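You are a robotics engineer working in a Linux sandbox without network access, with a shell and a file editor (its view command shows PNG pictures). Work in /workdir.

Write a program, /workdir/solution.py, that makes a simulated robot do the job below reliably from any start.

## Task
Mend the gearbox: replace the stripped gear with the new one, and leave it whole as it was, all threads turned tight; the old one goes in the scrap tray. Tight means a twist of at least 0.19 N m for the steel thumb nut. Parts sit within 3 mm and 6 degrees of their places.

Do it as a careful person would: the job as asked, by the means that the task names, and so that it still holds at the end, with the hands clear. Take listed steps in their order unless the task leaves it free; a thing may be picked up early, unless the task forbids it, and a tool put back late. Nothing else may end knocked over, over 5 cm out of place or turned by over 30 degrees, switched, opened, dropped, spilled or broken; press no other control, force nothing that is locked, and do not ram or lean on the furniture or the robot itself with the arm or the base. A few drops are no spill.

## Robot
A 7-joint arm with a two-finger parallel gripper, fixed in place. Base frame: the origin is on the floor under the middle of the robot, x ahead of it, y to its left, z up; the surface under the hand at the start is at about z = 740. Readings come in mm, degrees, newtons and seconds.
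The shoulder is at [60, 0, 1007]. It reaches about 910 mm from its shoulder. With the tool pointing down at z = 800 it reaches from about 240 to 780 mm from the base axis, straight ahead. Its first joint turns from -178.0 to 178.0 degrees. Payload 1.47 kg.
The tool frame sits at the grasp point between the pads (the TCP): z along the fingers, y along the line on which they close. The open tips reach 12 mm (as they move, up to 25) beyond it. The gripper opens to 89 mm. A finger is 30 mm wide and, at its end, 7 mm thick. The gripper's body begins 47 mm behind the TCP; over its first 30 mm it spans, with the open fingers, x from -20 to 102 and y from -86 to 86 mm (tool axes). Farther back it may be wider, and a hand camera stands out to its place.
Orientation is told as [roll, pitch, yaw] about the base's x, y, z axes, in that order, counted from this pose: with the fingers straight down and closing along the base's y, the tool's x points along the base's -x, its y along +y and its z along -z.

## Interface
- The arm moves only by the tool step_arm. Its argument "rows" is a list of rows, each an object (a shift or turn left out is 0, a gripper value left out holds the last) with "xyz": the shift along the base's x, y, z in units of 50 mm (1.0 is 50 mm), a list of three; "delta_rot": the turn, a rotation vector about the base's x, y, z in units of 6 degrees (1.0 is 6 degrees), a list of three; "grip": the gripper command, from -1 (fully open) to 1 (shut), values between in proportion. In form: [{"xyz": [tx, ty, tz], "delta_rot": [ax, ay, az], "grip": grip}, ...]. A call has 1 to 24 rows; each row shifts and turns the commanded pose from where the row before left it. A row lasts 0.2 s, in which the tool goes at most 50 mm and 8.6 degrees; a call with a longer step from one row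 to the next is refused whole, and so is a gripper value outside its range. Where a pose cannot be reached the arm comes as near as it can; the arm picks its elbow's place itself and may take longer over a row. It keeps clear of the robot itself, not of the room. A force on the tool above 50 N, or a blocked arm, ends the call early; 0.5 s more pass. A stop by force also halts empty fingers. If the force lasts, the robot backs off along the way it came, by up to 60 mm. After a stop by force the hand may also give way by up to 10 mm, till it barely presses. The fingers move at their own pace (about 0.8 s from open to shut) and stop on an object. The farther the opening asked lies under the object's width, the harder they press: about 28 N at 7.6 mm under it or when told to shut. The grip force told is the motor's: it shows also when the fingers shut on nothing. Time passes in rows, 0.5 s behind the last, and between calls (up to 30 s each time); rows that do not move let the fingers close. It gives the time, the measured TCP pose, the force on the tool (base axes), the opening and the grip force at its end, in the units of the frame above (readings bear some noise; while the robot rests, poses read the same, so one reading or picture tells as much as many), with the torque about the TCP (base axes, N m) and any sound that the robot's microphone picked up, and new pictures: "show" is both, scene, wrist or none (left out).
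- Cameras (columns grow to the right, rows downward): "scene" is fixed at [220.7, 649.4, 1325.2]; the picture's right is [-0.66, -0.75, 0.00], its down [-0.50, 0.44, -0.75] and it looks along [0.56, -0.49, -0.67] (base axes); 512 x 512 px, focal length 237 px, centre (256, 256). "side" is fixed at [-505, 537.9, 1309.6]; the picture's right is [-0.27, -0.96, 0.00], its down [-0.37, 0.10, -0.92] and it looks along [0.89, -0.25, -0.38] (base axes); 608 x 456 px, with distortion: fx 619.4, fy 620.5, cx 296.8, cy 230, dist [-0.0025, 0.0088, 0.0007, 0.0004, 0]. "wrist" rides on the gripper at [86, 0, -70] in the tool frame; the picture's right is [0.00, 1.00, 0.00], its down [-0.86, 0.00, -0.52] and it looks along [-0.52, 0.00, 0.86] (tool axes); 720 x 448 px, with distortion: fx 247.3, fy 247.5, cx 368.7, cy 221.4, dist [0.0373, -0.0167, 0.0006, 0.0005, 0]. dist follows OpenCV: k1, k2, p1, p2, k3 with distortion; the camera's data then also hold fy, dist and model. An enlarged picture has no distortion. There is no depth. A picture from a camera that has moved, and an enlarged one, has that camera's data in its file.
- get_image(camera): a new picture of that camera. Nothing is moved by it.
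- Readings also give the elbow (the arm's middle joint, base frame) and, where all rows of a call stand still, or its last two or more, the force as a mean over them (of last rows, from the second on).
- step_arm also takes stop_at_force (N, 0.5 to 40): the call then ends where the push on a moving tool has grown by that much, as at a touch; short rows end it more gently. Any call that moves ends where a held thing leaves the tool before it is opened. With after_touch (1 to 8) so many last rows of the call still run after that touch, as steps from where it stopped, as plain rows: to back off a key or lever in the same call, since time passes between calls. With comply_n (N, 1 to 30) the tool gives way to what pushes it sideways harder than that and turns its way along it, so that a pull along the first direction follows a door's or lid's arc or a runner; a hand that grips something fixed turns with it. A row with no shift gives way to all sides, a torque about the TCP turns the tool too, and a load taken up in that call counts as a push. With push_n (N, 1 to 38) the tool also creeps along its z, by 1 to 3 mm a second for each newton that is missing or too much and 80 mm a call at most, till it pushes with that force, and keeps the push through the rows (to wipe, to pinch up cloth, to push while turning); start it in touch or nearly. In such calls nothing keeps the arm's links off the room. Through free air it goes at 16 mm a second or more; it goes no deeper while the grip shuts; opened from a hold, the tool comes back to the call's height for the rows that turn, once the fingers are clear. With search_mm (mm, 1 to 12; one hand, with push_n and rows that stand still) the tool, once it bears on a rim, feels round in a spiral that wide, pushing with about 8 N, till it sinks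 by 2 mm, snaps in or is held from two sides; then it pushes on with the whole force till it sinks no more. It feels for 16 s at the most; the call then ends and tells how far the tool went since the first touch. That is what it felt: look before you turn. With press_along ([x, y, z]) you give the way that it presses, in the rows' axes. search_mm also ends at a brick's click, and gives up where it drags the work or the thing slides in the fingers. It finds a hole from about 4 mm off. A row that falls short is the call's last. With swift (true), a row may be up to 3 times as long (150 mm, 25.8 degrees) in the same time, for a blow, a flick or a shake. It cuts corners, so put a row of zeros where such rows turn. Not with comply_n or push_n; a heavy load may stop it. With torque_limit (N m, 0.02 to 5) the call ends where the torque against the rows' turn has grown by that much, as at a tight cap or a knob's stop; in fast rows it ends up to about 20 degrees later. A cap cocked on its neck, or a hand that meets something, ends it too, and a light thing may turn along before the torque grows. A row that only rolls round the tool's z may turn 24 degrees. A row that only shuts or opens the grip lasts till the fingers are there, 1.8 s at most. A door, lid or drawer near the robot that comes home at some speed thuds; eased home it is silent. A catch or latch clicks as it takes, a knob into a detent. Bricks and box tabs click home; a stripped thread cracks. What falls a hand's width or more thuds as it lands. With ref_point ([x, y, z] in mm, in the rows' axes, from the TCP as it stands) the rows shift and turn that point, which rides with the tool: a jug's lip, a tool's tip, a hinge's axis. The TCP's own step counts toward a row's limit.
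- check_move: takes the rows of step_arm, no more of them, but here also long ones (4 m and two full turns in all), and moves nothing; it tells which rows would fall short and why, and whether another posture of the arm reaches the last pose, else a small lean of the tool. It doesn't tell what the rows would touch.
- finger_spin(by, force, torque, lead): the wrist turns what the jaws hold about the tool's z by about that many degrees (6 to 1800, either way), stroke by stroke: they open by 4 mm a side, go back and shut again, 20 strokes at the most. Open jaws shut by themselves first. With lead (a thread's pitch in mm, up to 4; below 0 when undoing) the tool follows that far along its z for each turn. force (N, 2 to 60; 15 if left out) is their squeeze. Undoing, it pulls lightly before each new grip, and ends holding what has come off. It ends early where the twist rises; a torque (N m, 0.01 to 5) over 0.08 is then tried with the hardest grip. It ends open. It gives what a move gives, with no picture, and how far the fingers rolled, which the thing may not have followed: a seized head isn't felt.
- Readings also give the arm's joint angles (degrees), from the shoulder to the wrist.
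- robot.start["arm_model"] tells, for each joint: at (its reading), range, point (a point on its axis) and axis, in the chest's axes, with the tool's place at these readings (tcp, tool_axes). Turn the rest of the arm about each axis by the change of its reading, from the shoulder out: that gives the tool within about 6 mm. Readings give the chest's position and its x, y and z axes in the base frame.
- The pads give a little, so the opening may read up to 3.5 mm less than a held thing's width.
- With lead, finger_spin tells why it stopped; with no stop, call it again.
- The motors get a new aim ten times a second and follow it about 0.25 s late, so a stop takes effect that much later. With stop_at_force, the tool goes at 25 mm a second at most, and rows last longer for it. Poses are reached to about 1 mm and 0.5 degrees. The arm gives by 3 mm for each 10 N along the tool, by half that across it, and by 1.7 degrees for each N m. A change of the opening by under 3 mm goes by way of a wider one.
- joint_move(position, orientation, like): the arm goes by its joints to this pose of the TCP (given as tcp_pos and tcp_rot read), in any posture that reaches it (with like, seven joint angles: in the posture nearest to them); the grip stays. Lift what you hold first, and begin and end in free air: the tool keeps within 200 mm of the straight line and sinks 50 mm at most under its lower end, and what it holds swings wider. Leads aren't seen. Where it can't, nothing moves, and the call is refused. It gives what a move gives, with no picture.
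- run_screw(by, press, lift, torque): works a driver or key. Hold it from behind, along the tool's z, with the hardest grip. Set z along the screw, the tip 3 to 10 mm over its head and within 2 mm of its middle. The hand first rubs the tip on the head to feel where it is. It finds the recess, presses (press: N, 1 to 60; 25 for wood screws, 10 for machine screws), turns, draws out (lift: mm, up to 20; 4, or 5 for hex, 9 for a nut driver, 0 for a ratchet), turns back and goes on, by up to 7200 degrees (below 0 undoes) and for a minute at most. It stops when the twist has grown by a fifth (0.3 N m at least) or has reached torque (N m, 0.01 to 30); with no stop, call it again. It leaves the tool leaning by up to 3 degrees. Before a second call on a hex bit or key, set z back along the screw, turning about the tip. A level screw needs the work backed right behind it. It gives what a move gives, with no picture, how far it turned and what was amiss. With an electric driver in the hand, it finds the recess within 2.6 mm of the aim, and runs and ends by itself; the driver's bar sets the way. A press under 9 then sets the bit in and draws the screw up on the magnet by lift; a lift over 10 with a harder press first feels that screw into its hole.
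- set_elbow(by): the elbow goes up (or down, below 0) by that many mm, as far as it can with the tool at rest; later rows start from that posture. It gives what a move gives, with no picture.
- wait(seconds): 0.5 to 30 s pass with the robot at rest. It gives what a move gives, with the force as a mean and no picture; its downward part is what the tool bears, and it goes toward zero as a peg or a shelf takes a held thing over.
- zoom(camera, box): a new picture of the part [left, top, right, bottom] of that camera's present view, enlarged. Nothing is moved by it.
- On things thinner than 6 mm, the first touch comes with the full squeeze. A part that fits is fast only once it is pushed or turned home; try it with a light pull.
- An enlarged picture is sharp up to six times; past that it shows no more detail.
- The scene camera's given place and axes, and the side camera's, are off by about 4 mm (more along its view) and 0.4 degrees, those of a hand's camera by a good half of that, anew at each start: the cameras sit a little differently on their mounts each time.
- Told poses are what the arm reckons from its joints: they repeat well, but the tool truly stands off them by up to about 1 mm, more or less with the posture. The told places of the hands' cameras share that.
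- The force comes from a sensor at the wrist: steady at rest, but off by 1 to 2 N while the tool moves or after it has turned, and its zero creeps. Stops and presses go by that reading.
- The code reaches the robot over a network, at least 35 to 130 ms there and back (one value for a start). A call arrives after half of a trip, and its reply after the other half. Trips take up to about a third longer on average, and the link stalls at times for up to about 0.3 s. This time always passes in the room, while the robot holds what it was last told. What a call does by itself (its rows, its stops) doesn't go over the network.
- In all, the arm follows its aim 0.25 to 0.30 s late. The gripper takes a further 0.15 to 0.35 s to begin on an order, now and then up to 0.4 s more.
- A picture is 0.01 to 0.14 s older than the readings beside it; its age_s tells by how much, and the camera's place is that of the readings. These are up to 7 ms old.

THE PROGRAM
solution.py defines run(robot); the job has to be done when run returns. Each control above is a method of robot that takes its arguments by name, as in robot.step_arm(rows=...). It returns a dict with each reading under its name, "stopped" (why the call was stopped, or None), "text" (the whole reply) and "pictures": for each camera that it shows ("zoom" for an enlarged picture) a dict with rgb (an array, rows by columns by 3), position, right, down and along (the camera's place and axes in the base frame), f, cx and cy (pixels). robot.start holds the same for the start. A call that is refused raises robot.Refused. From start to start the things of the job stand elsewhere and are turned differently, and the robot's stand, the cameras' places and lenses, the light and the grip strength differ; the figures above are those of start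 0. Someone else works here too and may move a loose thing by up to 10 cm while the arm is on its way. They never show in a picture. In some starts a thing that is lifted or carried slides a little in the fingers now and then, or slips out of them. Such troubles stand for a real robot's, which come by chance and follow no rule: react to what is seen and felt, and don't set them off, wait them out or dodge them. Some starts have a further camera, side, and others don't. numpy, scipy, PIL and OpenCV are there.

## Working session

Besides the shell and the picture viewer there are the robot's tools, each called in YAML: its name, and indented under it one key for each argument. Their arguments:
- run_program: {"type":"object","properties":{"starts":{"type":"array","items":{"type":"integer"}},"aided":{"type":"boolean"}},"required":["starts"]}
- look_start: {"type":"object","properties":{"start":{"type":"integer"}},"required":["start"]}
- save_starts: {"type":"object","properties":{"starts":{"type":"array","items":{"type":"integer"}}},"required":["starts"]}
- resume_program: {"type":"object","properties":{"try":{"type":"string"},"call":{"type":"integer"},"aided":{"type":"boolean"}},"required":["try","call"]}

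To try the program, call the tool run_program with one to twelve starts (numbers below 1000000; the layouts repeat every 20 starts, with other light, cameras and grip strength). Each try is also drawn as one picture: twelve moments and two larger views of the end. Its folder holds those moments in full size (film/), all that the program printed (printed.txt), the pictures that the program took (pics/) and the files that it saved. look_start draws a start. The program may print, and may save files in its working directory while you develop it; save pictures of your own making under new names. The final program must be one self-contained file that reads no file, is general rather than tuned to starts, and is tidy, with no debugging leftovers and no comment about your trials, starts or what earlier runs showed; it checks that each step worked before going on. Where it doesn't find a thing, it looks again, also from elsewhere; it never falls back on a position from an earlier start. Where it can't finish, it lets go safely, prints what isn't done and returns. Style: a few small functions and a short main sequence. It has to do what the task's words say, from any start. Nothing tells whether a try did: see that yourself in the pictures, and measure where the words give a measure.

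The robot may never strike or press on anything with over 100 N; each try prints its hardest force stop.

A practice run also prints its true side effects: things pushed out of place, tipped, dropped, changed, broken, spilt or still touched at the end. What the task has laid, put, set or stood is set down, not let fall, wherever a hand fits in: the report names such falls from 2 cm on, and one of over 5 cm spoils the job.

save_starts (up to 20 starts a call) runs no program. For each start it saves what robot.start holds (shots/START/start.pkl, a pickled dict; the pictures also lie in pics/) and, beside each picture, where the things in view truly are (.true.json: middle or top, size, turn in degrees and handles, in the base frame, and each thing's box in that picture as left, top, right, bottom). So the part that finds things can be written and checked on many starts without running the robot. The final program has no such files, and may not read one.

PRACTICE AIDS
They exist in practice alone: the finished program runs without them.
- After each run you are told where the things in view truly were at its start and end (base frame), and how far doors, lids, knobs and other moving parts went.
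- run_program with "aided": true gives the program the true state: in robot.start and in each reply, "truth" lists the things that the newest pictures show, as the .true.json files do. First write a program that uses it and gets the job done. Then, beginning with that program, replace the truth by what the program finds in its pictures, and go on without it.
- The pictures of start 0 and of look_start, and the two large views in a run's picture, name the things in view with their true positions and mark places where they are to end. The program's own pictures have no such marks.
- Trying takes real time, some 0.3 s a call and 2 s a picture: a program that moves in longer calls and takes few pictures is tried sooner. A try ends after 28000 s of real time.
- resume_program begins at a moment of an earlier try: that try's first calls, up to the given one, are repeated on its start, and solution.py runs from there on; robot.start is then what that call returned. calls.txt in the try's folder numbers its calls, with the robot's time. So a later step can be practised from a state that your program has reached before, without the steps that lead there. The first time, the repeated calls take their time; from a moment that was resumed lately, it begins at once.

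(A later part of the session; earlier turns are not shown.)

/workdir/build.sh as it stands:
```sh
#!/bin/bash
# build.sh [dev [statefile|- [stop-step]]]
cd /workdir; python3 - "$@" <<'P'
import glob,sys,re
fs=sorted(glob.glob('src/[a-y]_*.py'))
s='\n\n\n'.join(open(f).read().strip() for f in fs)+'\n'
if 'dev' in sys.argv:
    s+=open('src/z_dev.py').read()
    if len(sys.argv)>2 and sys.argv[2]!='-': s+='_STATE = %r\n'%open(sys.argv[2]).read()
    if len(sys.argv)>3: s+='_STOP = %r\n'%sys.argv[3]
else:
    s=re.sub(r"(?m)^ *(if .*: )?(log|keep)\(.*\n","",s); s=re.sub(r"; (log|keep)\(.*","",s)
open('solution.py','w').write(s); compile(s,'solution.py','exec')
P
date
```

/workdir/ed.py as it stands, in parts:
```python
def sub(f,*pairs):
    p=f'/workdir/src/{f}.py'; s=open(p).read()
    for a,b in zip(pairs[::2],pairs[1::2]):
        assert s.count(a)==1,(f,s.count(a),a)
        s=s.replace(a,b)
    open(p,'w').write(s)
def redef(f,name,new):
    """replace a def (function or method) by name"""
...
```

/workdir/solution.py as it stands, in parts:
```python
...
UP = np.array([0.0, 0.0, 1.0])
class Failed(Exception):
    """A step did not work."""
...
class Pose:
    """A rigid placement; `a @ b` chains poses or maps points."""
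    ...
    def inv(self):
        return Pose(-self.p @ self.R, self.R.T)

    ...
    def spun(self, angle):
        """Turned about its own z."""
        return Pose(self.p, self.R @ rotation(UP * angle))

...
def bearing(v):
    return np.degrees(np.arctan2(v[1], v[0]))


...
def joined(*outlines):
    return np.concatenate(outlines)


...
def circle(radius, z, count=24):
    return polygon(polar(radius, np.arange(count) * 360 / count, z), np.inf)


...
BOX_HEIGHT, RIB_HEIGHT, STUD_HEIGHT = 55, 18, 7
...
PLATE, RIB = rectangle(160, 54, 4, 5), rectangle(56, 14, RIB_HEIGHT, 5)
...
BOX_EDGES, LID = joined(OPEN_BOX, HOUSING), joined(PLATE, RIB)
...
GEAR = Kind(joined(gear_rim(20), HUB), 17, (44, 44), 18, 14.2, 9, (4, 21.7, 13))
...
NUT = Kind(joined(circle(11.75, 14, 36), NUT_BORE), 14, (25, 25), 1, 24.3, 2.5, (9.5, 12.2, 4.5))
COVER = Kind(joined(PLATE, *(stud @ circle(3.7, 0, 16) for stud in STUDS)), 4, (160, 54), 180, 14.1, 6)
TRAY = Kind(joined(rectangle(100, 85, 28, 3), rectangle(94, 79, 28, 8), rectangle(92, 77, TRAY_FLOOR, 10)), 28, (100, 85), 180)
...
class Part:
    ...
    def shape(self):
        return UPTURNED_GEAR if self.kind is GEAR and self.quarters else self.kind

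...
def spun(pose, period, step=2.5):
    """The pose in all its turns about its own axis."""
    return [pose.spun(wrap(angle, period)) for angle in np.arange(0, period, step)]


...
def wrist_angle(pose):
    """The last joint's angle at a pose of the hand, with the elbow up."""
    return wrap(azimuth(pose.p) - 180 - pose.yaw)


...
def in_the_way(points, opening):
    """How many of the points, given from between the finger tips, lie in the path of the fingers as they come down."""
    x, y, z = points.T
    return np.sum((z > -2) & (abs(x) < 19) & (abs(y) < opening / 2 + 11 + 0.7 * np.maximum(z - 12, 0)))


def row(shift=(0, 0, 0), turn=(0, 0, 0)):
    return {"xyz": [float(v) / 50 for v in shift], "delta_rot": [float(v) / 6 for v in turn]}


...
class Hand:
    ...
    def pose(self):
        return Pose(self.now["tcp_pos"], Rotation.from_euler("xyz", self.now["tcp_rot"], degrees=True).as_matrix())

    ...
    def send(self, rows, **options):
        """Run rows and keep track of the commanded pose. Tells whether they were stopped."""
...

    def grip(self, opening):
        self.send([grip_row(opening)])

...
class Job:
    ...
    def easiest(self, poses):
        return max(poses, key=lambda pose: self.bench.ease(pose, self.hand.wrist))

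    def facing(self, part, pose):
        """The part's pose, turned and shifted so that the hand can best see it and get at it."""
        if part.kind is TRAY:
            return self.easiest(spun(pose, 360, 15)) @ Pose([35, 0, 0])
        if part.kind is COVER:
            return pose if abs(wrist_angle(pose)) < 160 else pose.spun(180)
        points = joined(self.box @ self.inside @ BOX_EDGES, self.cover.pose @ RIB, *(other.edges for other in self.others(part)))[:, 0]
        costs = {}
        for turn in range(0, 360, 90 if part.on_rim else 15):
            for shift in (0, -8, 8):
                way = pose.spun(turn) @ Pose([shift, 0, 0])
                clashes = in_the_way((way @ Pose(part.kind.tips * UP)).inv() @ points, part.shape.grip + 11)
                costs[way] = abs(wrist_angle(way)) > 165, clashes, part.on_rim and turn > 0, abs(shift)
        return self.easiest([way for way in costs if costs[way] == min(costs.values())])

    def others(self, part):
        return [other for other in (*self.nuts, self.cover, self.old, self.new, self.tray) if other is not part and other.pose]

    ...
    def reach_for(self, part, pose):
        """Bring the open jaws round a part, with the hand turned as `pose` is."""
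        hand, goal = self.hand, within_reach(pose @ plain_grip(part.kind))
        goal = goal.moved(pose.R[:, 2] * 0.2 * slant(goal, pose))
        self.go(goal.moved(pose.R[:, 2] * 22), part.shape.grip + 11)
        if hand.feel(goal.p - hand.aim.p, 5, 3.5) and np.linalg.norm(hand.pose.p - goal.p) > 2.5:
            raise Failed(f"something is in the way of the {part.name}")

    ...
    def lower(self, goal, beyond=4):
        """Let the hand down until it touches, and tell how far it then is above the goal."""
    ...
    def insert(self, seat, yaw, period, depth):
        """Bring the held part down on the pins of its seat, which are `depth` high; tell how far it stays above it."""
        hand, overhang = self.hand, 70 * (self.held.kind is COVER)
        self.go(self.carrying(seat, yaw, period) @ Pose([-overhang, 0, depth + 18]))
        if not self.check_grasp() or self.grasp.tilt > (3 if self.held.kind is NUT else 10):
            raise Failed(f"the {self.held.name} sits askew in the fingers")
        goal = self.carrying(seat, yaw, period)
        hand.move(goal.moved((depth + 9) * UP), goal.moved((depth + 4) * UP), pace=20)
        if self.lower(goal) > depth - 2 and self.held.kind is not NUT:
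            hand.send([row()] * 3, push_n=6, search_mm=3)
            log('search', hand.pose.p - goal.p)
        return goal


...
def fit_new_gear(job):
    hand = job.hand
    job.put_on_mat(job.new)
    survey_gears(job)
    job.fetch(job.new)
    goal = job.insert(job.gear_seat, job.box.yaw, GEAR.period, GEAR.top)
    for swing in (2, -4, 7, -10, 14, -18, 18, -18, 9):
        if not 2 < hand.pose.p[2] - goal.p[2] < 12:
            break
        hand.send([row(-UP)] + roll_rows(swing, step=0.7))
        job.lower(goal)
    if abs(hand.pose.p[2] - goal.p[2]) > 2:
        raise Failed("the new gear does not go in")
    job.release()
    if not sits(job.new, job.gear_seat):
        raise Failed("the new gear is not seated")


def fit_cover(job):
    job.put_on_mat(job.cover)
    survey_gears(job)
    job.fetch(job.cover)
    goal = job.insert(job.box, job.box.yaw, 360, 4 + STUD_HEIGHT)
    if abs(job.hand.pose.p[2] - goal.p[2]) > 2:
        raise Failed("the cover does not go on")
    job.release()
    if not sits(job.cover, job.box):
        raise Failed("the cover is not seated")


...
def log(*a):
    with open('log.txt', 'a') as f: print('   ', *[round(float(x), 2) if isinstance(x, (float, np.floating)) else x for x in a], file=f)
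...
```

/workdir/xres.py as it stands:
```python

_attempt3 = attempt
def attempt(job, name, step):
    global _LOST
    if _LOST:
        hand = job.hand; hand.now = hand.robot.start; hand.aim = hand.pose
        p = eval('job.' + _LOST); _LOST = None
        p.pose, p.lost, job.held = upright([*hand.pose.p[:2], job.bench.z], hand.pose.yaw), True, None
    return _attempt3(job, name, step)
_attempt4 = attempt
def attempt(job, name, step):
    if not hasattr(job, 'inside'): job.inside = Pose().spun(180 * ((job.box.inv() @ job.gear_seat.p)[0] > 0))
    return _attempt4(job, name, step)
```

```bash
cd /workdir && ls runs/024_start48/ && grep -n "start the second nut" runs/024_start48/log.txt | head; awk '/===== start the second nut/,0' runs/024_start48/log.txt | cut -c1-220 | head -80
```

```text
calls.txt
data.pkl
film
film.png
log.txt
pics
printed.txt
solution.py
state_0.txt
state_102.txt
state_122.txt
state_141.txt
state_158.txt
state_175.txt
state_20.txt
state_208.txt
state_22.txt
state_24.txt
state_55.txt
state_86.txt
255:    ===== start the second nut after call 208
    ===== start the second nut after call 208
209 t459 412.7 406.2 872.3 | -0.4 0.1 -73.9 F 0.3 -0.2 0.6 Mz -0.01 w 60.1 0 q7 -50
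    stud [0.39 0.06 0.  ] 0.99
211 t461 273.5 475.5 872.4 | 0.0 0.1 -56.0 F 0.4 0.2 0.4 Mz -0.01 w 60.1 0 q7 -49
    sees thumb nut [273.   475.36 750.48] [-0.07  0.28 -0.52] tilt 0.95 score 0.83 
213 t463 273.9 475.5 872.4 | 0.0 0.2 -56.0 F 0.4 0.1 0.5 Mz -0.01 w 35.3 0 q7 -49
214 t466 273.0 475.6 801.3 | 0.0 0.1 -56.0 F -0.1 0.1 0.0 Mz 0.01 w 35.3 0 q7 -45 stop_a=10
215 t468 274.0 475.4 779.0 | 0.0 0.1 -56.0 F 0.0 0.0 0.1 Mz 0.01 w 35.3 0 q7 -44 stop_a=5
216 t470 274.2 475.3 778.9 | 0.0 0.1 -56.0 F 0.2 0.2 0.1 Mz 0.0 w 24.1 28 q7 -43
    off [ 1.2 -0.1  0.4] [ 0.08  0.06 -0.2 ]
217 t472 273.9 475.3 799.3 | 0.1 0.1 -56.0 F 0.1 -0.3 -0.6 Mz 0.0 w 24.1 28 q7 -45 stop_a=10
    off [ 0.9 -0.1  0.8] [ 0.14 -0.03 -0.2 ]
218 t474 374.0 425.4 872.6 | -0.1 0.0 -67.6 F 2.2 -2.4 -0.5 Mz -0.03 w 0.0 21 q7 -51 stopped in row 8: the held thing left the tool; the commanded pose is now the measured one
219 t475 369.9 428.3 873.3 | -0.2 0.2 -67.1 F -0.1 -0.2 -0.1 Mz 0.0 w 0.0 22 q7 -51
    off [-4.1  2.9  0.7] [0.15 0.17 0.5 ]
    TROUBLE a move was cut short
220 t476 368.3 428.6 872.3 | -0.2 0.2 -36.9 F -0.2 -0.3 -0.3 Mz 0.0 w 59.8 0 q7 -79
    sees thumb nut [372.5  433.94 750.2 ] [ 3.88  5.31 -0.8 ] tilt 2.66 score 0.25 
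222 t481 368.6 427.9 981.7 | 0.3 0.3 -65.9 F 0.0 -0.4 -0.3 Mz -0.01 w 59.8 0 q7 -55
    scan [(array([286.73, 473.78, 740.  ]), 0.96), (array([288.3 , 474.83, 751.  ]), 0.98), (array([289.35, 475.88, 760.  ]), 0.94), (array([291.45, 476.93, 771.  ]), 0.89), (array([294.08, 479.55, 788.  ]), 0.83), (arra
224 t484 287.8 474.3 871.8 | 0.1 0.1 -50.9 F -0.2 -0.3 0.0 Mz 0.01 w 59.8 0 q7 -54
    sees thumb nut [280.93 471.71 755.51] [-7.37 -3.12  4.51] tilt 40.59 score 0.76 
226 t489 310.3 483.3 871.5 | 0.0 0.1 -27.0 F -0.2 -0.2 -0.6 Mz 0.0 w 35.6 0 q7 -78
227 t492 310.6 483.7 792.9 | -29.2 29.4 -27.0 F -0.3 0.0 0.2 Mz 0.02 w 35.6 0 q7 -97 stop_a=10
228 t494 305.6 482.4 787.1 | -29.1 29.4 -27.0 F 0.4 -0.4 1.2 Mz -0.04 w 35.6 0 q7 -96 stop_a=5 TOUCH
    TROUBLE something is in the way of the thumb nut
229 t496 322.9 487.7 871.3 | -0.4 0.1 -26.6 F 0.0 -0.4 0.1 Mz -0.02 w 59.8 0 q7 -79
    sees thumb nut [281.31 471.47 755.23] [ 0.37 -0.24 -0.28] tilt 40.21 score 0.81 
231 t501 311.0 483.1 871.0 | -0.4 0.1 -26.1 F 0.6 -0.1 0.1 Mz -0.01 w 35.6 0 q7 -79
232 t505 311.2 482.9 792.6 | -29.0 29.2 -26.3 F -0.4 -0.1 -0.2 Mz 0.04 w 35.6 0 q7 -97 stop_a=10
233 t507 305.8 481.6 787.4 | -28.9 29.2 -26.2 F 0.3 -0.4 1.3 Mz -0.04 w 35.6 0 q7 -97 stop_a=5 TOUCH
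    TROUBLE something is in the way of the thumb nut
234 t509 323.7 487.8 871.5 | -0.4 0.3 -26.3 F 0.1 0.0 0.1 Mz -0.02 w 60.5 0 q7 -79
    sees thumb nut [281.27 471.39 754.96] [-0.03 -0.08 -0.27] tilt 40.07 score 0.82 
236 t514 311.4 482.7 871.4 | -0.3 0.3 -26.3 F 0.8 0.1 0.2 Mz -0.02 w 35.6 0 q7 -79
237 t518 310.9 482.5 791.3 | -29.0 29.2 -26.5 F -0.5 -0.1 0.1 Mz 0.02 w 35.6 0 q7 -97 stop_a=10
    off [ 0.1 -0.8 -1.5] [-0.19  0.09  0.05]
238 t519 306.7 481.2 787.1 | -28.5 29.0 -26.4 F 0.1 -0.3 0.8 Mz -0.01 w 35.6 0 q7 -97 stop_a=5 TOUCH
    TROUBLE something is in the way of the thumb nut
239 t522 323.4 487.8 871.3 | -0.5 0.1 -26.6 F -0.3 -0.1 -0.1 Mz -0.01 w 60.5 0 q7 -79
    sees thumb nut [281.16 471.34 754.82] [-0.11 -0.05 -0.14] tilt 40.2 score 0.82 
241 t526 304.6 484.9 871.4 | -0.4 0.1 -13.8 F 0.2 0.0 -0.2 Mz -0.02 w 35.6 0 q7 -89
242 t530 304.6 484.9 796.5 | -22.6 34.4 -13.6 F -0.3 0.0 0.2 Mz 0.03 w 35.6 0 q7 -108 stop_a=10
243 t532 295.7 481.0 785.6 | -22.2 34.3 -13.6 F -0.1 -0.1 0.4 Mz -0.02 w 35.6 0 q7 -107 stop_a=5 TOUCH
    TROUBLE something is in the way of the thumb nut
244 t533 295.8 480.8 785.9 | -22.7 34.7 -13.9 F -0.3 -1.2 1.4 Mz -0.01 w 45.4 0 q7 -107
245 t535 295.7 480.9 805.4 | -22.7 34.6 -13.9 F -0.3 0.1 -0.2 Mz 0.01 w 45.7 0 q7 -107 stop_a=8
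246 t536 295.9 480.6 905.7 | -22.6 34.6 -13.8 F 0.0 -0.3 0.0 Mz -0.03 w 45.7 0 q7 -104
```

```bash
cd /workdir && cat src/c_vision.py src/d_find.py
```

```text
# ---------------------------------------------------------------- seeing

FAINT = 0.03
LOOSE = [3, 3, 5, 5, 5, 5]


def camera_pose(picture):
    return Pose(picture["position"], np.column_stack([picture[k] for k in ("right", "down", "along")]))


def pixels(picture, camera, points):
    """Where points show in a picture; those behind the camera or far aside land outside of it."""
    x, y, z = np.moveaxis(camera.inv() @ points, -1, 0)
    x, y = x / np.maximum(z, 1), y / np.maximum(z, 1)
    k1, k2, p1, p2, k3 = picture.get("dist", np.zeros(5))
    r2 = np.minimum(x * x + y * y, 3.2)
    gain = 1 + r2 * (k1 + r2 * (k2 + r2 * k3))
    x, y = x * gain + 2 * p1 * x * y + p2 * (r2 + 2 * x * x), y * gain + 2 * p2 * x * y + p1 * (r2 + 2 * y * y)
    return np.stack([picture["cx"] + picture["f"] * x, picture["cy"] + picture.get("fy", picture["f"]) * y], -1)


def blank(mask, uv):
    cv2.fillConvexPoly(mask, cv2.convexHull(np.clip(uv, -9999, 9999).reshape(-1, 2).astype(np.int32)), 0)


def without(picture, hulls):
    """The picture, with whatever lies within some sets of points left aside."""
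    free = picture["free"].copy()
    for hull in hulls:
        blank(free, pixels(picture, picture["camera"], hull))
    return dict(picture, free=free)


class TopView:
    """A picture redrawn on a level square round `centre`: columns run along x, rows along y, `res` mm apart."""

    def __init__(self, picture, centre, half, res):
        camera = picture.get("camera") or camera_pose(picture)
        self.eye, self.res, self.corner = camera.p, res, np.array(centre, float) - [half, half, 0]
        ticks = np.arange(0, 2 * half, res)
        self.grid = self.corner + np.stack([*np.meshgrid(ticks, ticks), np.zeros((len(ticks),) * 2)], -1)
        uv = np.clip(pixels(picture, camera, self.grid), -9, 9999).astype(np.float32)
        rgb = picture["rgb"].astype(np.float32)
        self.seen = cv2.remap(picture.get("free", np.ones(rgb.shape[:2], np.uint8)), uv, None, cv2.INTER_NEAREST)
        self.rgb = cv2.remap(rgb, uv, None, cv2.INTER_LINEAR, borderMode=cv2.BORDER_REPLICATE)

    def project(self, points):
        rays = points - self.eye
        return (self.eye - self.corner + rays * (self.corner[2] - self.eye[2]) / rays[..., 2:])[..., :2] / self.res

    def trace(self, edges):
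        """The middles and unit normals of edges as they show here."""
        ends = self.project(edges)
        normal = (ends[:, 1] - ends[:, 0])[:, ::-1] * [1, -1]
        return ends.mean(1), normal / (np.linalg.norm(normal, axis=1, keepdims=True) + 1e-9)

    def gradients(self, blur):
        """Per pixel: the colour gradient's direction at double angle (two values) and its squared size."""
        smooth, level = (cv2.GaussianBlur(self.rgb, (0, 0), sigma) for sigma in (blur, 10))
        gy, gx = np.gradient(smooth, axis=(0, 1)) / (level + 15) * blur
        field = np.stack([gx * gx - gy * gy, 2 * gx * gy, gx * gx + gy * gy], -1).sum(2)
        return field * cv2.erode(self.seen, np.ones((5, 5), np.uint8))[..., None]

    def directions(self, blur):
        """Edge directions, weighted alike for all but the faintest edges."""
        field = self.gradients(blur)
        return field[..., :2] / (field[..., 2:] + FAINT ** 2)


def sample(image, uv):
    return cv2.remap(image, np.clip(uv, -9, 9999).astype(np.float32), None, cv2.INTER_LINEAR)


def doubled(normal):
    return np.stack([normal[:, 0] ** 2 - normal[:, 1] ** 2, 2 * normal[:, 0] * normal[:, 1]], -1).astype(np.float32)


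def search(view, outline, guesses, reach, blur=1.5):
    """Slide each guessed pose up to `reach` along the level; return the one that fits best and its score (0..1)."""
    n = int(reach / view.res)
    pad = 2 * n + 1
    field = view.directions(blur)
    a, b = (np.pad(field[..., k], pad) for k in (0, 1))
    best = None, -np.inf
    for pose in guesses:
        uv, normal = view.trace(pose @ outline)
        starts = np.clip(np.rint(uv).astype(int) + pad - n, 0, len(a) - pad)
        score = np.zeros((pad, pad), np.float32)
        for (u, v), (c, s) in zip(starts, doubled(normal) / len(uv)):
            score += c * a[v:v + pad, u:u + pad] + s * b[v:v + pad, u:u + pad]
        if score.max() > best[1]:
            v, u = np.unravel_index(score.argmax(), score.shape)
            scale = view.res * (view.eye - (pose @ outline).mean((0, 1)))[2] / (view.eye - view.corner)[2]
            best = pose.moved([(u - n) * scale, (v - n) * scale, 0]), score.max()
    return best


def nearest_edges(view, field, edges, reach):
    """For each outline edge: its normal, and the place and weight of the best picture edge within `reach` pixels."""
    uv, normal = view.trace(edges)
    steps = np.arange(-reach, reach + 0.1, 0.5)
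    values = sample(field, uv[:, None] + steps[:, None] * normal[:, None])
    strength = np.sqrt(np.maximum(0, (values[..., :2] * doubled(normal)[:, None]).sum(-1)))
    peaks = (strength[:, 1:-1] >= strength[:, 2:]) & (strength[:, 1:-1] > strength[:, :-2])
    merit = peaks * np.sqrt(strength[:, 1:-1]) * np.exp(-(steps[1:-1] / reach) ** 2)
    rows, k = np.arange(len(uv)), merit.argmax(1) + 1
    left, top, right = (strength[rows, k + i] for i in (-1, 0, 1))
    offset = steps[k] + 0.25 * np.clip((right - left) / np.maximum(2 * top - left - right, 1e-6), -1, 1)
    return normal, uv + offset[:, None] * normal, peaks.any(1) * top ** 2 / (top ** 2 + FAINT ** 2)


def agreement(view, field, edges):
    """How well the picture bears out an outline (up to 1), leaving aside up to half of it where it is hidden."""
    uv, normal = view.trace(edges)
    shown = max(sample(view.seen, uv[None]).sum(), len(uv) / 2)
    return (sample(field, uv[None])[0] * doubled(normal)).sum() / shown


def refine(view, outline, pose, slack, reaches=(6, 4, 3, 2, 2, 2)):
    """Fit a pose to the view's edges and score it. `slack` tells how freely it may shift along and turn about its axes."""
    field, slack, x = view.gradients(1.0), np.array(slack, float), np.zeros(6)

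    def placed(x):
        return pose @ Pose(x[:3] * slack[:3], rotation(x[3:] * slack[3:]))

    for reach in reaches:
        normal, target, trust = nearest_edges(view, field, placed(x) @ outline, reach)
        miss, *varied = [((view.trace(placed(y) @ outline)[0] - target) * normal).sum(1) for y in (x, *(x + np.eye(6) / 100))]
        slope, step = 100 * (varied - miss), np.zeros(6)
        for _ in range(5):
            weight = trust / (1 + ((miss + step @ slope) * 3 / reach) ** 2) ** 2
            step = np.linalg.solve(slope * weight @ slope.T + np.eye(6), -slope * weight @ miss - x)
        x += step
    return placed(x), agreement(view, view.directions(1.0), placed(x) @ outline)


def best_fit(fits):
    return max(fits, key=lambda fit: fit[1])


def leading(fits, count):
    """The poses of the best few fits."""
    return [pose for pose, _ in sorted(fits, key=lambda fit: -fit[1])[:count]]


def spun(pose, period, step=2.5):
    """The pose in all its turns about its own axis."""
    return [pose.spun(wrap(angle, period)) for angle in np.arange(0, period, step)]


def leaned(pose, most, step):
    """The pose tipped every way by up to `most`."""
    return [pose] + [pose.moved(0, polar(lean, way)) for lean in np.arange(step, most + 1, step)
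                     for way in np.arange(0, 360, 60 * step / lean)]


def part_view(picture, kind, pose, reach):
    return TopView(picture, pose @ (kind.top * UP), reach + 0.75 * kind.size[0], max(0.2, kind.size[0] / 300))


def tipped_wheel(view, kind, edges, rough):
    """A rough pose for a gear or a nut that may lie aslant: all leans are tried about the bore, where `rough` has it."""
    bore, field = rough @ (kind.top * UP), view.directions(2.5)
    sight = (bore - view.eye) / (view.eye - bore)[2]
    ways = [way for depth in range(-8, 13, 4) for way in leaned(upright(bore + depth * sight, bearing(sight)), 56, 7)]
    guesses = [pose @ Pose(-kind.top * UP) for way in ways for pose in spun(way, kind.period, 3)]
    return max(guesses, key=lambda pose: agreement(view, field, pose @ edges))


def tipped_plate(picture, kind, guess, reach):
    """A rough pose for the cover or the tray that may lie aslant, found in ever finer steps."""
    pose = upright(guess.p)
    for res, turns, lean, rise in ((2, 180, 45, 16), (1, 10, 14, 12), (0.5, 5, 5, 4)):
        view = TopView(picture, pose @ (kind.top * UP), reach + 0.75 * kind.size[0], res)
        guesses = [way.moved(z * UP) for turned in spun(pose, turns, 2 * res) for way in leaned(turned, lean, 4.5 * res)
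                   for z in np.arange(-rise, rise + 1, 4 * res)]
        pose, reach = search(view, kind.outline[::2], guesses, reach, 1.2)[0], 7 * res
    return pose


def fit_knurls(picture, rough, slack, quarters=0):
    """A closer fit of a nut that lies upright or upside down."""
    view, edges = TopView(picture, rough @ (NUT.top * UP), 28, 0.12), flat_nut(quarters)
    away = rough.spun(bearing((rough.p - view.eye) @ rough.R))
    pose, score = refine(view, edges, search(view, edges, spun(away, 15, 1.5), 1, 2.5)[0], slack)
    return pose.spun(-(rough.inv() @ pose).yaw), score


def fit_flat_nut(picture, guess, reach, quarters):
    """The pose and score of a nut that lies upright or upside down, and may lean on something."""
    view, face = part_view(picture, NUT, guess, reach), joined(circle(11.75, NUT.waists[quarters] + 4.5, 36), NUT_BORE)
    level, _ = search(view, NUT_BORE, [search(view, face, [guess], reach, 3)[0]], 6, 2)
    leaning = tipped_wheel(view, NUT, flat_nut(quarters), level)
    return best_fit(fit_knurls(picture, rough, LOOSE, quarters) for rough in (level, leaning))


def fit_nut_on_rim(picture, guess, reach):
    """The pose and score of a nut on its rim. A fair score is raised, since its faces mirror the ground."""
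    coarse, fine = (TopView(picture, guess.p + NUT.waists[1] * UP, reach + 25, res) for res in (0.4, 0.2))
    fits = [search(coarse, nut_on_rim(way.inv() @ fine.eye), [way], reach)
            for rise in (0, -MAT_THICKNESS) for way in spun(guess.moved(rise * UP), 360, 6)]
    pose, score = best_fit(refine(fine, nut_on_rim(pose.inv() @ fine.eye), pose, [3, 3, 1, 0, 1, 5]) for pose in leading(fits, 8))
    return pose, score + 0.12 * (score > 0.52)


def fit_loose(picture, kind, guess, reach):
    """The pose and score of a part that lies within `reach` of the guess, at any height and lean."""
    view = part_view(picture, kind, guess, reach)
    fit = refine(view, kind.outline, search(view, kind.outline, spun(guess, kind.period), reach, 2)[0], LOOSE)
    if kind is NUT:
        return fit_knurls(picture, fit[0], LOOSE) if fit[1] > 0.4 else fit
    if fit[1] > 0.68:
        return fit
    if kind.waists:
        rough = tipped_wheel(view, kind, kind.outline, search(view, GEAR_BORE, [guess], reach, 2)[0])
    else:
        rough = tipped_plate(picture, kind, guess, reach)
    return best_fit([fit, refine(view, kind.outline, rough, LOOSE)])


def fit_any_way(picture, kind, guess, reach):
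    """The pose and score of a loose part, and the quarter turns by which it has tumbled over."""
    pose, score = fit_loose(picture, kind, guess, reach)
    fits, guess = [(pose, score, 0)], upright(guess.p)
    if kind is NUT and (score < 0.8 or pose.tilt > 3):
        fits += [(*fit_flat_nut(picture, guess, reach, quarters), quarters) for quarters in (0, 2)]
        fits += [(*fit_nut_on_rim(picture, guess, reach), 1)]
    if kind is GEAR and score < 0.8:
        fits += [(*fit_loose(picture, UPTURNED_GEAR, guess, reach), 2)]
    return best_fit(fits)


def fit_held(picture, kind, expected):
    """The pose and score of a part between the pads, which leave it free to slide and swing in their plane only."""
    view, top = part_view(picture, kind, expected, 12), Pose(kind.top * UP)
    fits, slack = [], [3, 1, 3, 0, 3, 2]
    for sag in range(0, 12, 2):
        swung = [pose for swing in range(-18, 19, 3) for pose in
                 spun(expected @ top.moved(-sag * UP, [0, swing, 0]) @ top.inv(), GEAR.period if kind is GEAR else 1, 3)]
        fits.append(search(view, kind.outline, swung, 6, 2))
    if kind is NUT:
        return best_fit(fit_knurls(picture, pose, slack) for pose in leading(fits, 3))
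    return best_fit(refine(view, kind.outline, pose, slack, (4, 3, 2, 2)) for pose in leading(fits, 3))


def scan(picture, kind, near):
    """The likeliest pose of an upright part within 130 mm of a place: on the mat, beside it, or up on the gearbox."""
    fits = []
    for rise in (-MAT_THICKNESS, 0, 9, 20, 37, BOX_HEIGHT, BOX_HEIGHT + RIB_HEIGHT):
        guess = upright(near.p + rise * UP, near.yaw)
        view = TopView(picture, guess @ (kind.top * UP), 130 + kind.size[0] / 2, 0.4 + kind.size[0] / 200)
        pose, score = search(view, kind.outline, spun(guess, kind.period, 3), 130)
        fits.append((pose, score + 0.02 * (rise == 0)))
    log('scan', [(f[0].p, round(float(f[1]), 2)) for f in fits]); keep('scan', [picture, near])
    return best_fit(fits)


def fit_exactly(picture, kind, guess, reach):
    """The pose of a part that has the guess's height and lean."""
    view = part_view(picture, kind, guess, reach)
    pose, _ = search(view, kind.outline, spun(guess, min(kind.period, 18), 1.5), reach, 2)
    edges, turn = (NUT_BORE, 0) if kind is NUT else (kind.outline, 3)
    return refine(view, edges, pose, [2, 2, 0, 0, 0, turn], (4, 3, 2, 2))[0]


def fit_box(pictures, outline, near):
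    """A rough pose and score of the gearbox, from pictures that were taken high over a place near it."""
    fits = []
    for picture in pictures:
        view = TopView(picture, near, 260, 1.5)
        pose, _ = search(view, outline, spun(Pose(near), 360, 2), 150)
        fits.append(refine(view, outline, pose, [3, 3, 5, 0, 0, 3], (3, 2, 2)))
    return best_fit(fits)


def fit_open_box(picture, guess, reach):
    """The open gearbox's pose, its score, and the pose in which the middle gear meshes with both of its neighbours."""
    view = TopView(picture, guess.p, 80 + reach, 0.25)
    ways = [pose for way in (guess, guess.spun(180)) for pose in spun(way, 12, 0.75)]
    box, score = refine(view, OPEN_BOX, search(view, OPEN_BOX, ways, reach, 2)[0], [2, 2, 0, 0, 0, 2], (3, 2, 2))
    phases = []
    for teeth, seat in ((24, WHEEL_SEAT), (12, PINION_SEAT)):
        gear, _ = search(view, gear_rim(teeth), spun(box @ seat, 360 / teeth, 1), 1)
        gear, _ = refine(view, gear_rim(teeth), gear, [0.3, 0.3, 0, 0, 0, 3], (3, 2, 2))
        phases.append(GEAR.period / 2 - wrap(gear.yaw - box.yaw) * teeth / 20)
    log('phases', np.array(phases), score, box.p - guess.p, wrap(box.yaw - guess.yaw, 180))
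    return box, score, box @ GEAR_SEAT.spun(phases[0] + wrap(phases[1] - phases[0], GEAR.period) / 2)
# ---------------------------------------------------------------- the bench as a whole

BENCH = 750
SHOULDER = np.array([60.0, 0.0, 1007.0])
REACH = 715
MAP_RES = 3
CAMERA_PRINT = np.array([[-105, 0, 0], [-85, 20, 0], [-85, -20, 0], [-50, 0, 0], [0, 55, 0], [0, -55, 0]])


def disc(diameter):
    return cv2.getStructuringElement(cv2.MORPH_ELLIPSE, (int(diameter / MAP_RES) | 1,) * 2)


def smoothed(image, mm):
    return cv2.GaussianBlur(image.astype(np.float32), (0, 0), mm / MAP_RES)


def stands_out(image, size):
    """How much a map exceeds its surroundings in patches narrower than `size`."""
    return cv2.morphologyEx(image.astype(np.float32), cv2.MORPH_TOPHAT, disc(size))


def logs(view):
    return np.moveaxis(np.log(cv2.GaussianBlur(view.rgb, (0, 0), 0.8) + 15), 2, 0)


def best_places(grid, score, count, spacing, reach):
    score = np.where(np.linalg.norm((grid - SHOULDER)[..., :2], axis=2) < reach, score, 0)
    places = []
    while len(places) < count and score.max() > 0:
        places.append(grid.reshape(-1, 3)[score.argmax()])
        score[np.linalg.norm(grid - places[-1], axis=2) < spacing] = 0
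    return places


def gearbox_hints(pictures):
    """Places where the pictures show a dark grey or red thing of the gearbox's size on a brown ground."""
    views = [TopView(picture, [*SHOULDER[:2], BENCH + 40], 780, MAP_RES) for picture in pictures]
    score = 0
    for view in views:
        r, g, b = logs(view)
        dark = np.minimum(stands_out(-g, 170), 2 * stands_out(b - g, 170))
        score = score + smoothed(np.minimum(dark, 0.6) * (b - r < 0.3) * view.seen, 25)
    return best_places(views[0].grid, score / (1 + sum(view.seen for view in views)), 3, 200, REACH)


def small_things(picture, near):
    """Places round `near` where a picture has edges that run every way."""
    view = TopView(picture, near.p + 10 * UP, 150, 1)
    field = view.directions(1.0)
    strength, alike, shown = (cv2.GaussianBlur(x, (0, 0), 8) for x in (np.linalg.norm(field, axis=2), field, 1.0 * view.seen))
    score = (strength - np.linalg.norm(alike, axis=2)) / np.maximum(shown, 0.5)
    return [Pose(place - 10 * UP) for place in best_places(view.grid, score * (score > 0.42), 7, 35, REACH + 150)]


class Bench:
    """A map of the bench from several pictures: where the mat lies, and where things stand."""

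    def __init__(self, pictures, centre):
        views = [TopView(picture, centre, 480, MAP_RES) for picture in pictures]
        self.grid, self.z = views[0].grid, centre[2]
        colours = np.ma.median(np.ma.array([logs(v) for v in views], mask=[[v.seen == 0] * 3 for v in views]), 0)
        ring = abs(np.linalg.norm(self.grid - centre, axis=2) - 120) < 20
        r, g, b = (colours - np.ma.median(colours[:, ring], 1)[:, None, None]).filled(0)
        self.grey, self.orange = b - r, np.minimum((r - b) / 2, g - b)
        taken = (self.grey > 0.13) | (self.orange > 0.14) | (r - g > 0.2) | colours.mask[0]
        self.taken = cv2.morphologyEx(taken.astype(np.uint8), cv2.MORPH_CLOSE, disc(12))
        self.bare = (self.taken == 0) & (g > -0.35)
        self.mat = self.find_mat(centre)
        self.open_air = self.clearance(cv2.morphologyEx(self.taken * (self.mat == 0), cv2.MORPH_OPEN, disc(55)))

    def cells(self, points):
        return np.clip(np.rint((points - self.grid[0, 0])[..., :2] / MAP_RES), 0, len(self.grid) - 1).astype(np.int32)

    def area(self, points, margin=0):
        """The mask of the convex hull of some points."""
        mask = np.zeros(self.grid.shape[:2], np.uint8)
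        cv2.fillConvexPoly(mask, cv2.convexHull(self.cells(points).reshape(-1, 2)), 1)
        return cv2.dilate(mask, disc(2 * margin))

    def find_mat(self, centre):
        """The mat is the rectangle round `centre` that is greyer inside its edge than the wood is outside."""
        grey = np.clip(self.grey, -0.3, 0.03)
        step = np.clip(grey - smoothed(grey, 9), -0.03, 0.03) * cv2.erode(self.bare.astype(np.uint8), disc(15))
        fits = []
        for yaw in np.arange(0, 180, 1.5):
            shape = self.area(upright(centre, yaw) @ rectangle(*MAT_SIZE, 0, np.inf))
            score = cv2.filter2D(step.astype(np.float32), -1, shape - smoothed(shape, 6)) * cv2.erode(shape, disc(70))
            fits.append((score.max(), upright(self.grid.reshape(-1, 3)[score.argmax()], yaw)))
        return self.area(max(fits, key=lambda fit: fit[0])[1] @ rectangle(*MAT_SIZE, 0, np.inf))

    def spots(self, width, count):
        """Places where something grey or white, about `width` across, lies on the mat or the wood."""
        inner, outer = disc(0.8 * width), disc(width + 50)
        score = cv2.filter2D(np.clip(self.grey / 0.2, 0, 1), -1, inner / inner.sum()) ** 2
        score *= cv2.filter2D(self.bare.astype(float), -1, outer / outer.sum())
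        return best_places(self.grid, score * (score > 0.15), count, width, REACH + 150)

    def trays(self):
        """The middles of orange patches of about the tray's size."""
        mask = cv2.morphologyEx((self.orange > 0.14).astype(np.uint8), cv2.MORPH_CLOSE, disc(50))
        _, _, stats, middles = cv2.connectedComponentsWithStats(cv2.morphologyEx(mask, cv2.MORPH_OPEN, disc(60)))
        sizes = abs(np.log(stats[:, cv2.CC_STAT_AREA] * MAP_RES ** 2 / np.prod(TRAY.size)))
        return [self.grid[0, 0] + [*middles[i] * MAP_RES, 0] for i in sizes.argsort()[:3] if sizes[i] < 1]

    def hints(self, kind):
        return [Pose(p) for p in (self.trays() if kind is TRAY else self.spots(kind.size[1], 5))]

    def clearance(self, blocked):
        """A map of the distance from the blocked cells, negative inside of them."""
        outside, inside = (cv2.distanceTransform(mask.astype(np.uint8), cv2.DIST_L2, 5) for mask in (blocked == 0, blocked > 0))
        return (outside - inside) * MAP_RES

    def least(self, values, points):
        """For each set of points, the least of a map's values under it."""
        cells = self.cells(points)
        return values[cells[..., 1], cells[..., 0]].min(-1)

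    def ease(self, pose, wrist):
        """How well a pose suits the hand: clear of tall things, in reach, and near to its present wrist angle."""
        angle, sideways = wrist_angle(pose), turn_between(Pose(), pose.inv() @ within_reach(pose))[0]
        return (min(self.least(self.open_air, pose @ CAMERA_PRINT), 30) - 0.03 * abs(angle - wrist)
                - 3 * max(abs(angle) - 150, 0) - abs(sideways) - 60 * pose.R[2, 0])

    def free_place(self, size, start, parts):
        """A pose for the hand, near its pose `start`, to lay down a part of this size on the mat, clear of other parts."""
        blocked = self.taken | (self.mat == 0)
        for part in parts:
            blocked |= self.area(part.pose @ part.kind.outline)
        clear = self.clearance(blocked)
        footprint = np.concatenate([rectangle(size[0] + 5, width, 0, 14)[:, 0] for width in (20, 60)])
        places = self.grid[::3, ::3][self.mat[::3, ::3] > 0]
        radius = np.linalg.norm((places - SHOULDER)[:, :2], axis=1)
        effort = 0.03 * np.linalg.norm((places - start.p)[:, :2], axis=1) + 0.3 * abs(radius - np.clip(radius, 300, 660))
        options = []
        for turn in range(-90, 91, 10):
            R = rotation(UP * (start.yaw + turn))
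            wrist = wrap(azimuth(places) - 180 - start.yaw - turn)
            room = self.least(clear, places[:, None] + footprint @ R.T)
            score = (np.minimum(room, 25) + 3 * np.minimum(room, 6) - effort - 0.02 * abs(turn) - np.maximum(abs(wrist) - 145, 0)
                     + 0.4 * np.minimum(self.least(self.open_air, places[:, None] + CAMERA_PRINT @ R.T), 30))
            options.append((Pose(places[score.argmax()], R), score.max()))
        log('place', best_fit(options)[0].p, best_fit(options)[1])
        return best_fit(options)[0]
```

```bash
cd /workdir && awk '/===== fit the cover/,/===== start the first nut/' runs/024_start40/log.txt | cut -c1-230 | head -100
```

```text
    ===== fit the cover after call 140
141 t290 537.0 250.2 871.6 | 0.4 0.0 -125.4 F 0.1 -0.2 0.0 Mz 0.01 w 60.3 0 q7 -22
    phases [8.99 8.79] 0.82 [0.02 0.34 0.  ] -0.06
143 t294 585.6 144.9 871.1 | 0.2 -0.3 144.0 F 0.1 0.1 0.1 Mz 0.0 w 60.3 0 q7 50
    sees cover [585.29 145.25 750.85] [ 0.15 -0.32  0.55] tilt 0.35 score 0.92 
145 t296 585.2 145.4 870.9 | 0.2 -0.2 144.0 F -0.1 -0.1 0.0 Mz 0.0 w 25.2 0 q7 50
146 t299 585.2 145.3 803.1 | 0.2 -0.2 144.0 F 0.1 -0.2 0.2 Mz 0.0 w 25.2 0 q7 50 stop_a=10
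147 t301 584.9 145.0 780.9 | 0.2 -0.2 144.0 F 0.1 0.0 0.1 Mz 0.0 w 25.2 0 q7 50 stop_a=5
148 t303 584.9 145.0 780.9 | 0.2 -0.2 144.0 F 0.2 0.1 0.1 Mz 0.0 w 14.0 28 q7 50
149 t305 585.1 145.0 801.7 | 0.2 -0.2 144.0 F -0.1 -0.1 -0.3 Mz -0.01 w 14.0 28 q7 50 stop_a=10
150 t307 616.7 241.6 865.0 | 0.2 -0.3 144.0 F 0.0 0.2 -0.5 Mz 0.01 w 14.0 28 q7 59
    grasp cover [ 0.06  0.11 -0.41] slant 0.13 score 0.86
      -> [ -0.18  -0.42 -30.6 ] 0.13
152 t309 559.9 282.6 850.7 | 0.2 -0.2 144.1 F 0.1 0.4 0.0 Mz 0.03 w 14.0 28 q7 65
153 t312 560.3 282.6 843.2 | 0.2 -0.7 144.1 F 0.0 -0.1 0.2 Mz 0.0 w 14.0 28 q7 65 stop_a=4 TOUCH
    lower [ 0.08 -0.25  7.3 ]
    TROUBLE the cover does not go on
    place [584.76 144.87 750.3 ] 46.8
154 t314 584.2 144.4 871.0 | 0.2 0.6 144.1 F 0.1 0.0 -0.3 Mz 0.0 w 14.0 28 q7 51
155 t317 584.5 144.3 816.8 | 0.2 0.6 144.1 F 0.0 0.1 -0.3 Mz -0.01 w 14.0 28 q7 50 stop_a=10
    grasp cover [ 0.57  0.31 -6.48] slant 1.42 score 0.91
      -> [  0.36  -0.13 -37.09] 0.02
157 t318 585.8 144.1 823.1 | 0.5 -1.4 144.1 F -0.2 -0.1 -0.2 Mz 0.01 w 14.0 28 q7 49
158 t320 586.1 144.0 793.5 | 0.5 -1.4 144.1 F 0.1 -0.1 -0.3 Mz -0.01 w 14.0 28 q7 48 stop_a=4
159 t323 586.4 144.0 787.2 | 0.5 -1.3 144.1 F 0.3 0.2 -0.2 Mz -0.01 w 14.0 28 q7 48 stop_a=4 TOUCH
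    lower [ 0.49 -0.05 -0.16]
160 t324 585.4 143.5 787.3 | 0.5 -1.3 144.1 F 0.1 0.2 0.0 Mz -0.01 w 23.9 0 q7 48
161 t325 585.9 144.1 807.2 | 0.5 -1.3 144.1 F 0.0 -0.1 -0.2 Mz -0.01 w 23.9 0 q7 49
162 t326 585.7 143.7 871.6 | -0.2 0.1 144.1 F 0.0 0.2 -0.2 Mz -0.01 w 60.1 0 q7 50
    sees cover [586.13 144.21 750.82] [ 0.82 -0.34  0.69] tilt 0.37 score 0.91 
164 t330 536.5 250.3 870.8 | -0.3 0.1 -125.4 F 0.1 0.0 0.0 Mz -0.01 w 60.1 0 q7 -23
    phases [9.03 8.8 ] 0.84 [0.09 0.04 0.  ] 0.03
166 t334 585.8 143.7 871.3 | 0.0 0.1 144.3 F -0.1 0.1 0.0 Mz 0.0 w 60.1 0 q7 50
    sees cover [586.17 144.25 751.28] [0.09 0.01 0.98] tilt 0.24 score 0.92 
168 t336 585.8 144.1 871.4 | 0.0 0.1 144.3 F 0.1 0.1 -0.1 Mz 0.0 w 25.2 0 q7 50
169 t339 584.9 144.7 803.2 | 0.0 0.1 144.3 F 0.2 0.1 0.0 Mz 0.0 w 24.7 0 q7 50 stop_a=10
170 t341 585.4 144.9 781.0 | 0.0 0.1 144.3 F -0.1 0.0 -0.1 Mz -0.01 w 24.7 0 q7 50 stop_a=5
171 t343 585.4 144.9 781.0 | 0.0 0.1 144.3 F -0.5 -0.2 0.2 Mz 0.01 w 14.0 28 q7 50
172 t345 585.0 144.7 801.8 | 0.0 0.1 144.3 F -0.1 0.0 -0.5 Mz 0.0 w 14.0 28 q7 50 stop_a=10
173 t347 615.9 243.1 864.9 | -0.3 0.2 144.8 F 0.0 0.1 -0.3 Mz 0.0 w 14.0 28 q7 58
    off [-1.3  0.2 -0.2] [ 0.19 -0.25  0.19]
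    grasp cover [-0.75 -0.18 -0.1 ] slant 0.0 score 0.86
      -> [ -1.24  -0.11 -30.7 ] 0.05
175 t349 558.8 284.0 850.9 | -0.3 0.1 144.4 F 0.0 0.2 -0.4 Mz 0.0 w 14.0 28 q7 65
176 t352 559.5 283.5 838.8 | -0.2 0.2 144.4 F 1.0 -1.0 -1.1 Mz 0.0 w 14.0 28 q7 65 stop_a=4 TOUCH
    lower [ 0.07 -0.27  2.8 ]
    TROUBLE the cover does not go on
    place [584.76 144.87 750.3 ] 46.77
177 t354 582.6 145.1 872.4 | 0.2 0.0 144.4 F -0.1 -0.2 -0.6 Mz 0.0 w 14.0 28 q7 50
    off [-1.  -0.4  1.1] [-0.16  0.12  0.05]
178 t357 582.7 146.0 817.7 | 0.2 0.0 144.4 F 0.2 0.0 0.0 Mz -0.01 w 14.0 28 q7 50 stop_a=10
    off [-0.9  0.5  0.7] [-0.1   0.2   0.05]
    grasp cover [ 0.79  0.1  -0.43] slant 0.18 score 0.9
      -> [ -1.26  -0.03 -30.71] 0.05
180 t360 582.8 145.8 787.2 | 0.2 0.0 144.4 F 0.4 -0.1 -0.4 Mz 0.01 w 14.0 28 q7 50 stop_a=4
181 t362 583.1 145.7 781.0 | 0.2 0.0 144.5 F 0.1 0.0 0.1 Mz 0.0 w 14.0 27 q7 50 stop_a=4 TOUCH
    lower [-0.57  0.08 -0.  ]
182 t363 583.1 145.7 781.0 | 0.2 0.0 144.5 F -0.3 0.0 0.1 Mz 0.0 w 23.9 0 q7 50
183 t364 582.9 145.6 800.9 | 0.2 0.0 144.5 F -0.2 -0.1 -0.2 Mz 0.0 w 23.9 0 q7 50
184 t366 582.7 145.7 871.8 | 0.0 0.2 144.4 F -0.1 0.0 -0.5 Mz 0.0 w 60.1 0 q7 50
    sees cover [584.13 145.4  751.04] [0.04 0.5  0.75] tilt 0.46 score 0.91 
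186 t369 536.6 250.9 870.8 | 0.0 -0.2 -125.5 F -0.1 0.0 -0.2 Mz -0.01 w 60.1 0 q7 -22
    phases [9.01 8.8 ] 0.84 [-0.05 -0.25  0.  ] -0.0
188 t372 583.6 145.3 871.5 | -0.1 0.0 144.6 F 0.0 -0.1 -0.2 Mz -0.01 w 60.1 0 q7 50
    sees cover [584.3  145.48 750.9 ] [ 0.26 -0.    0.6 ] tilt 0.39 score 0.91 
190 t374 583.5 145.4 871.5 | -0.1 0.0 144.7 F -0.1 -0.1 -0.2 Mz -0.01 w 24.7 0 q7 50
191 t378 584.2 145.2 803.2 | -0.1 0.0 144.6 F -0.3 0.1 0.0 Mz 0.01 w 24.7 0 q7 49 stop_a=10
192 t380 583.6 145.4 781.1 | -0.1 -0.1 144.6 F 0.2 0.0 0.2 Mz 0.0 w 24.7 0 q7 49 stop_a=5
193 t381 583.6 145.4 781.1 | -0.1 -0.1 144.6 F 0.3 0.2 0.2 Mz -0.01 w 14.0 27 q7 49
194 t383 584.2 145.6 802.0 | -0.1 0.0 144.7 F -0.1 -0.3 -0.5 Mz -0.01 w 14.0 28 q7 49 stop_a=10
195 t386 616.6 242.5 864.5 | -0.1 -0.1 144.7 F 0.0 0.0 -0.2 Mz -0.02 w 14.0 28 q7 58
    grasp cover [0.34 0.44 0.13] slant 0.03 score 0.87
      -> [ -0.1    0.03 -30.8 ] -0.13
197 t388 560.4 283.3 851.3 | -0.1 -0.1 144.7 F 0.2 -0.1 -0.2 Mz 0.0 w 14.0 28 q7 65
198 t391 560.6 283.3 836.1 | -0.1 -0.1 144.6 F -0.2 0.2 0.4 Mz 0.0 w 14.0 28 q7 65 stop_a=4 TOUCH
    lower [0.15 0.44 0.  ]
199 t393 560.6 283.3 836.1 | -0.1 0.0 144.6 F -0.2 0.2 0.2 Mz 0.0 w 23.9 0 q7 65
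200 t394 560.3 283.0 856.0 | -0.1 0.0 144.6 F -0.1 0.1 0.1 Mz 0.0 w 23.9 0 q7 65
201 t395 560.1 282.9 871.0 | -0.1 0.0 144.6 F -0.2 0.2 0.1 Mz -0.01 w 60.1 0 q7 65
    sees cover [560.23 283.87 802.9 ] [-0.42  0.58 -2.4 ] tilt 1.43 score 0.75 
    ===== start the first nut after call 202
```

```bash
cd /workdir && cat ed.py && cat > e30.py <<'E'
from ed import *
redef('f_job','facing','''    def facing(self, part, pose):
        """The part's pose, turned and shifted so that the hand can best see it and get at it."""
        if part.kind is TRAY:
            return self.easiest(spun(pose, 360, 15)) @ Pose([35, 0, 0])
        if part.kind is COVER:
            return pose if abs(wrist_angle(pose)) < 160 else pose.spun(180)
        ground = joined(*(circle(radius, 0, 48) for radius in range(12, 37, 4))) + pose.p - 7 * np.sin(np.radians(pose.tilt)) * UP
        things = [self.box @ self.inside @ BOX_EDGES, self.cover.pose @ RIB] + [other.edges for other in self.others(part)]
        points, uphill, costs = joined(ground, *things)[:, 0], 0 if part.on_rim else bearing(pose.R[2]), {}
        for turn in range(0, 360, 90 if part.on_rim else 15):
            for shift in (0, -8, 8):
                way = pose.spun(uphill + turn) @ Pose([shift, 0, 0])
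                clashes = in_the_way((way @ Pose(part.kind.tips * UP)).inv() @ points, part.shape.grip + 11)
                awkward = abs(wrist_angle(way)) > 165 or way.R[2, 0] > 0.4  # the wrist at its stop, or the camera too low
                costs[way] = awkward, clashes, part.on_rim and turn > 0, abs(shift)
        return self.easiest([way for way in costs if costs[way] == min(costs.values())])
''')
sub('f_job','''np.linalg.norm(hand.pose.p - goal.p) > 2.5:
            raise Failed(f"something''','''np.linalg.norm(hand.pose.p - goal.p) > 2.5 + pose.tilt / 16:
            raise Failed(f"something''',
'''        """Bring the held part down on the pins of its seat, which are `depth` high; tell how far it stays above it."""''',
'''        """Bring the held part down on the pins of its seat, which are `depth` high; tells the hand's pose once it is seated."""''',
'''        if self.lower(goal) > depth - 2 and self.held.kind is not NUT:
            hand.send([row()] * 3, push_n=6, search_mm=3)
            log('search', hand.pose.p - goal.p)
        return goal''','''        self.lower(goal)
        return goal''')
sub('e_hand','''    def grip(self, opening):''','''    def feel_round(self):
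        """Push lightly and circle, so that a held part finds its way onto a pin."""
        self.send([row()] * 3, push_n=6, search_mm=3); log('search')

    def grip(self, opening):''')
sub('g_steps','''GEAR.period, GEAR.top)
''','''GEAR.period, GEAR.top)
    if hand.pose.p[2] - goal.p[2] > GEAR.top - 2:
        hand.feel_round()
''','''4 + STUD_HEIGHT)
''','''4 + STUD_HEIGHT)
    for _ in range(2):
        if job.hand.pose.p[2] - goal.p[2] > 2:
            job.hand.feel_round()
''','''    for _ in range(5):
        try:''','''    for _ in range(6):
        try:''')
E
python3 e30.py && ./build.sh dev runs/024_start48/state_208.txt && cat xres.py >> solution.py && echo "_LOST='nuts[1]'" >> solution.py && sed -n 215,224p runs/024_start48/calls.txt | cut -c1-160
```

```text
def sub(f,*pairs):
    p=f'/workdir/src/{f}.py'; s=open(p).read()
    for a,b in zip(pairs[::2],pairs[1::2]):
        assert s.count(a)==1,(f,s.count(a),a)
        s=s.replace(a,b)
    open(p,'w').write(s)
def redef(f,name,new):
    """replace a def (function or method) by name"""
    import ast
    p=f'/workdir/src/{f}.py'; s=open(p).read(); L=s.split('\n')
    n=[x for x in ast.walk(ast.parse(s)) if isinstance(x,ast.FunctionDef) and x.name==name]; assert len(n)==1,(name,len(n))
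    L[n[0].lineno-1:n[0].end_lineno]=new.strip('\n').split('\n') if new.strip() else []
    import re
    s=re.sub(r'\n{4,}','\n\n\n','\n'.join(L)); s=re.sub(r'\n{3,}(    )',r'\n\n\1',s)
    open(p,'w').write(s)
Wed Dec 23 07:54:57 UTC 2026
215 468.4 s step_arm
216 469.8 s step_arm
217 471.8 s step_arm
218 473.9 s step_arm
219 474.8 s step_arm
220 476.4 s step_arm
221 476.5 s zoom
222 481.2 s step_arm
223 481.3 s zoom
224 483.6 s step_arm
```

```bash
cd /workdir && cat > e31.py <<'E'
from ed import *
sub('f_job','''        ground = joined(*(circle(radius, 0, 48) for radius in range(12, 37, 4))) + pose.p - 7 * np.sin(np.radians(pose.tilt)) * UP
''','''        foot = pose.p - (3 + 7 * np.sin(np.radians(pose.tilt))) * UP
        ground = [foot + circle(radius, 0, 48) for radius in range(12, 37, 4)]
''','joined(ground, *things)','joined(*ground, *things)')
E
python3 e31.py && ./build.sh dev runs/024_start48/state_208.txt && cat xres.py >> solution.py && echo "_LOST='nuts[1]'" >> solution.py
```

```text
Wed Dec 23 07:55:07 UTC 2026
```

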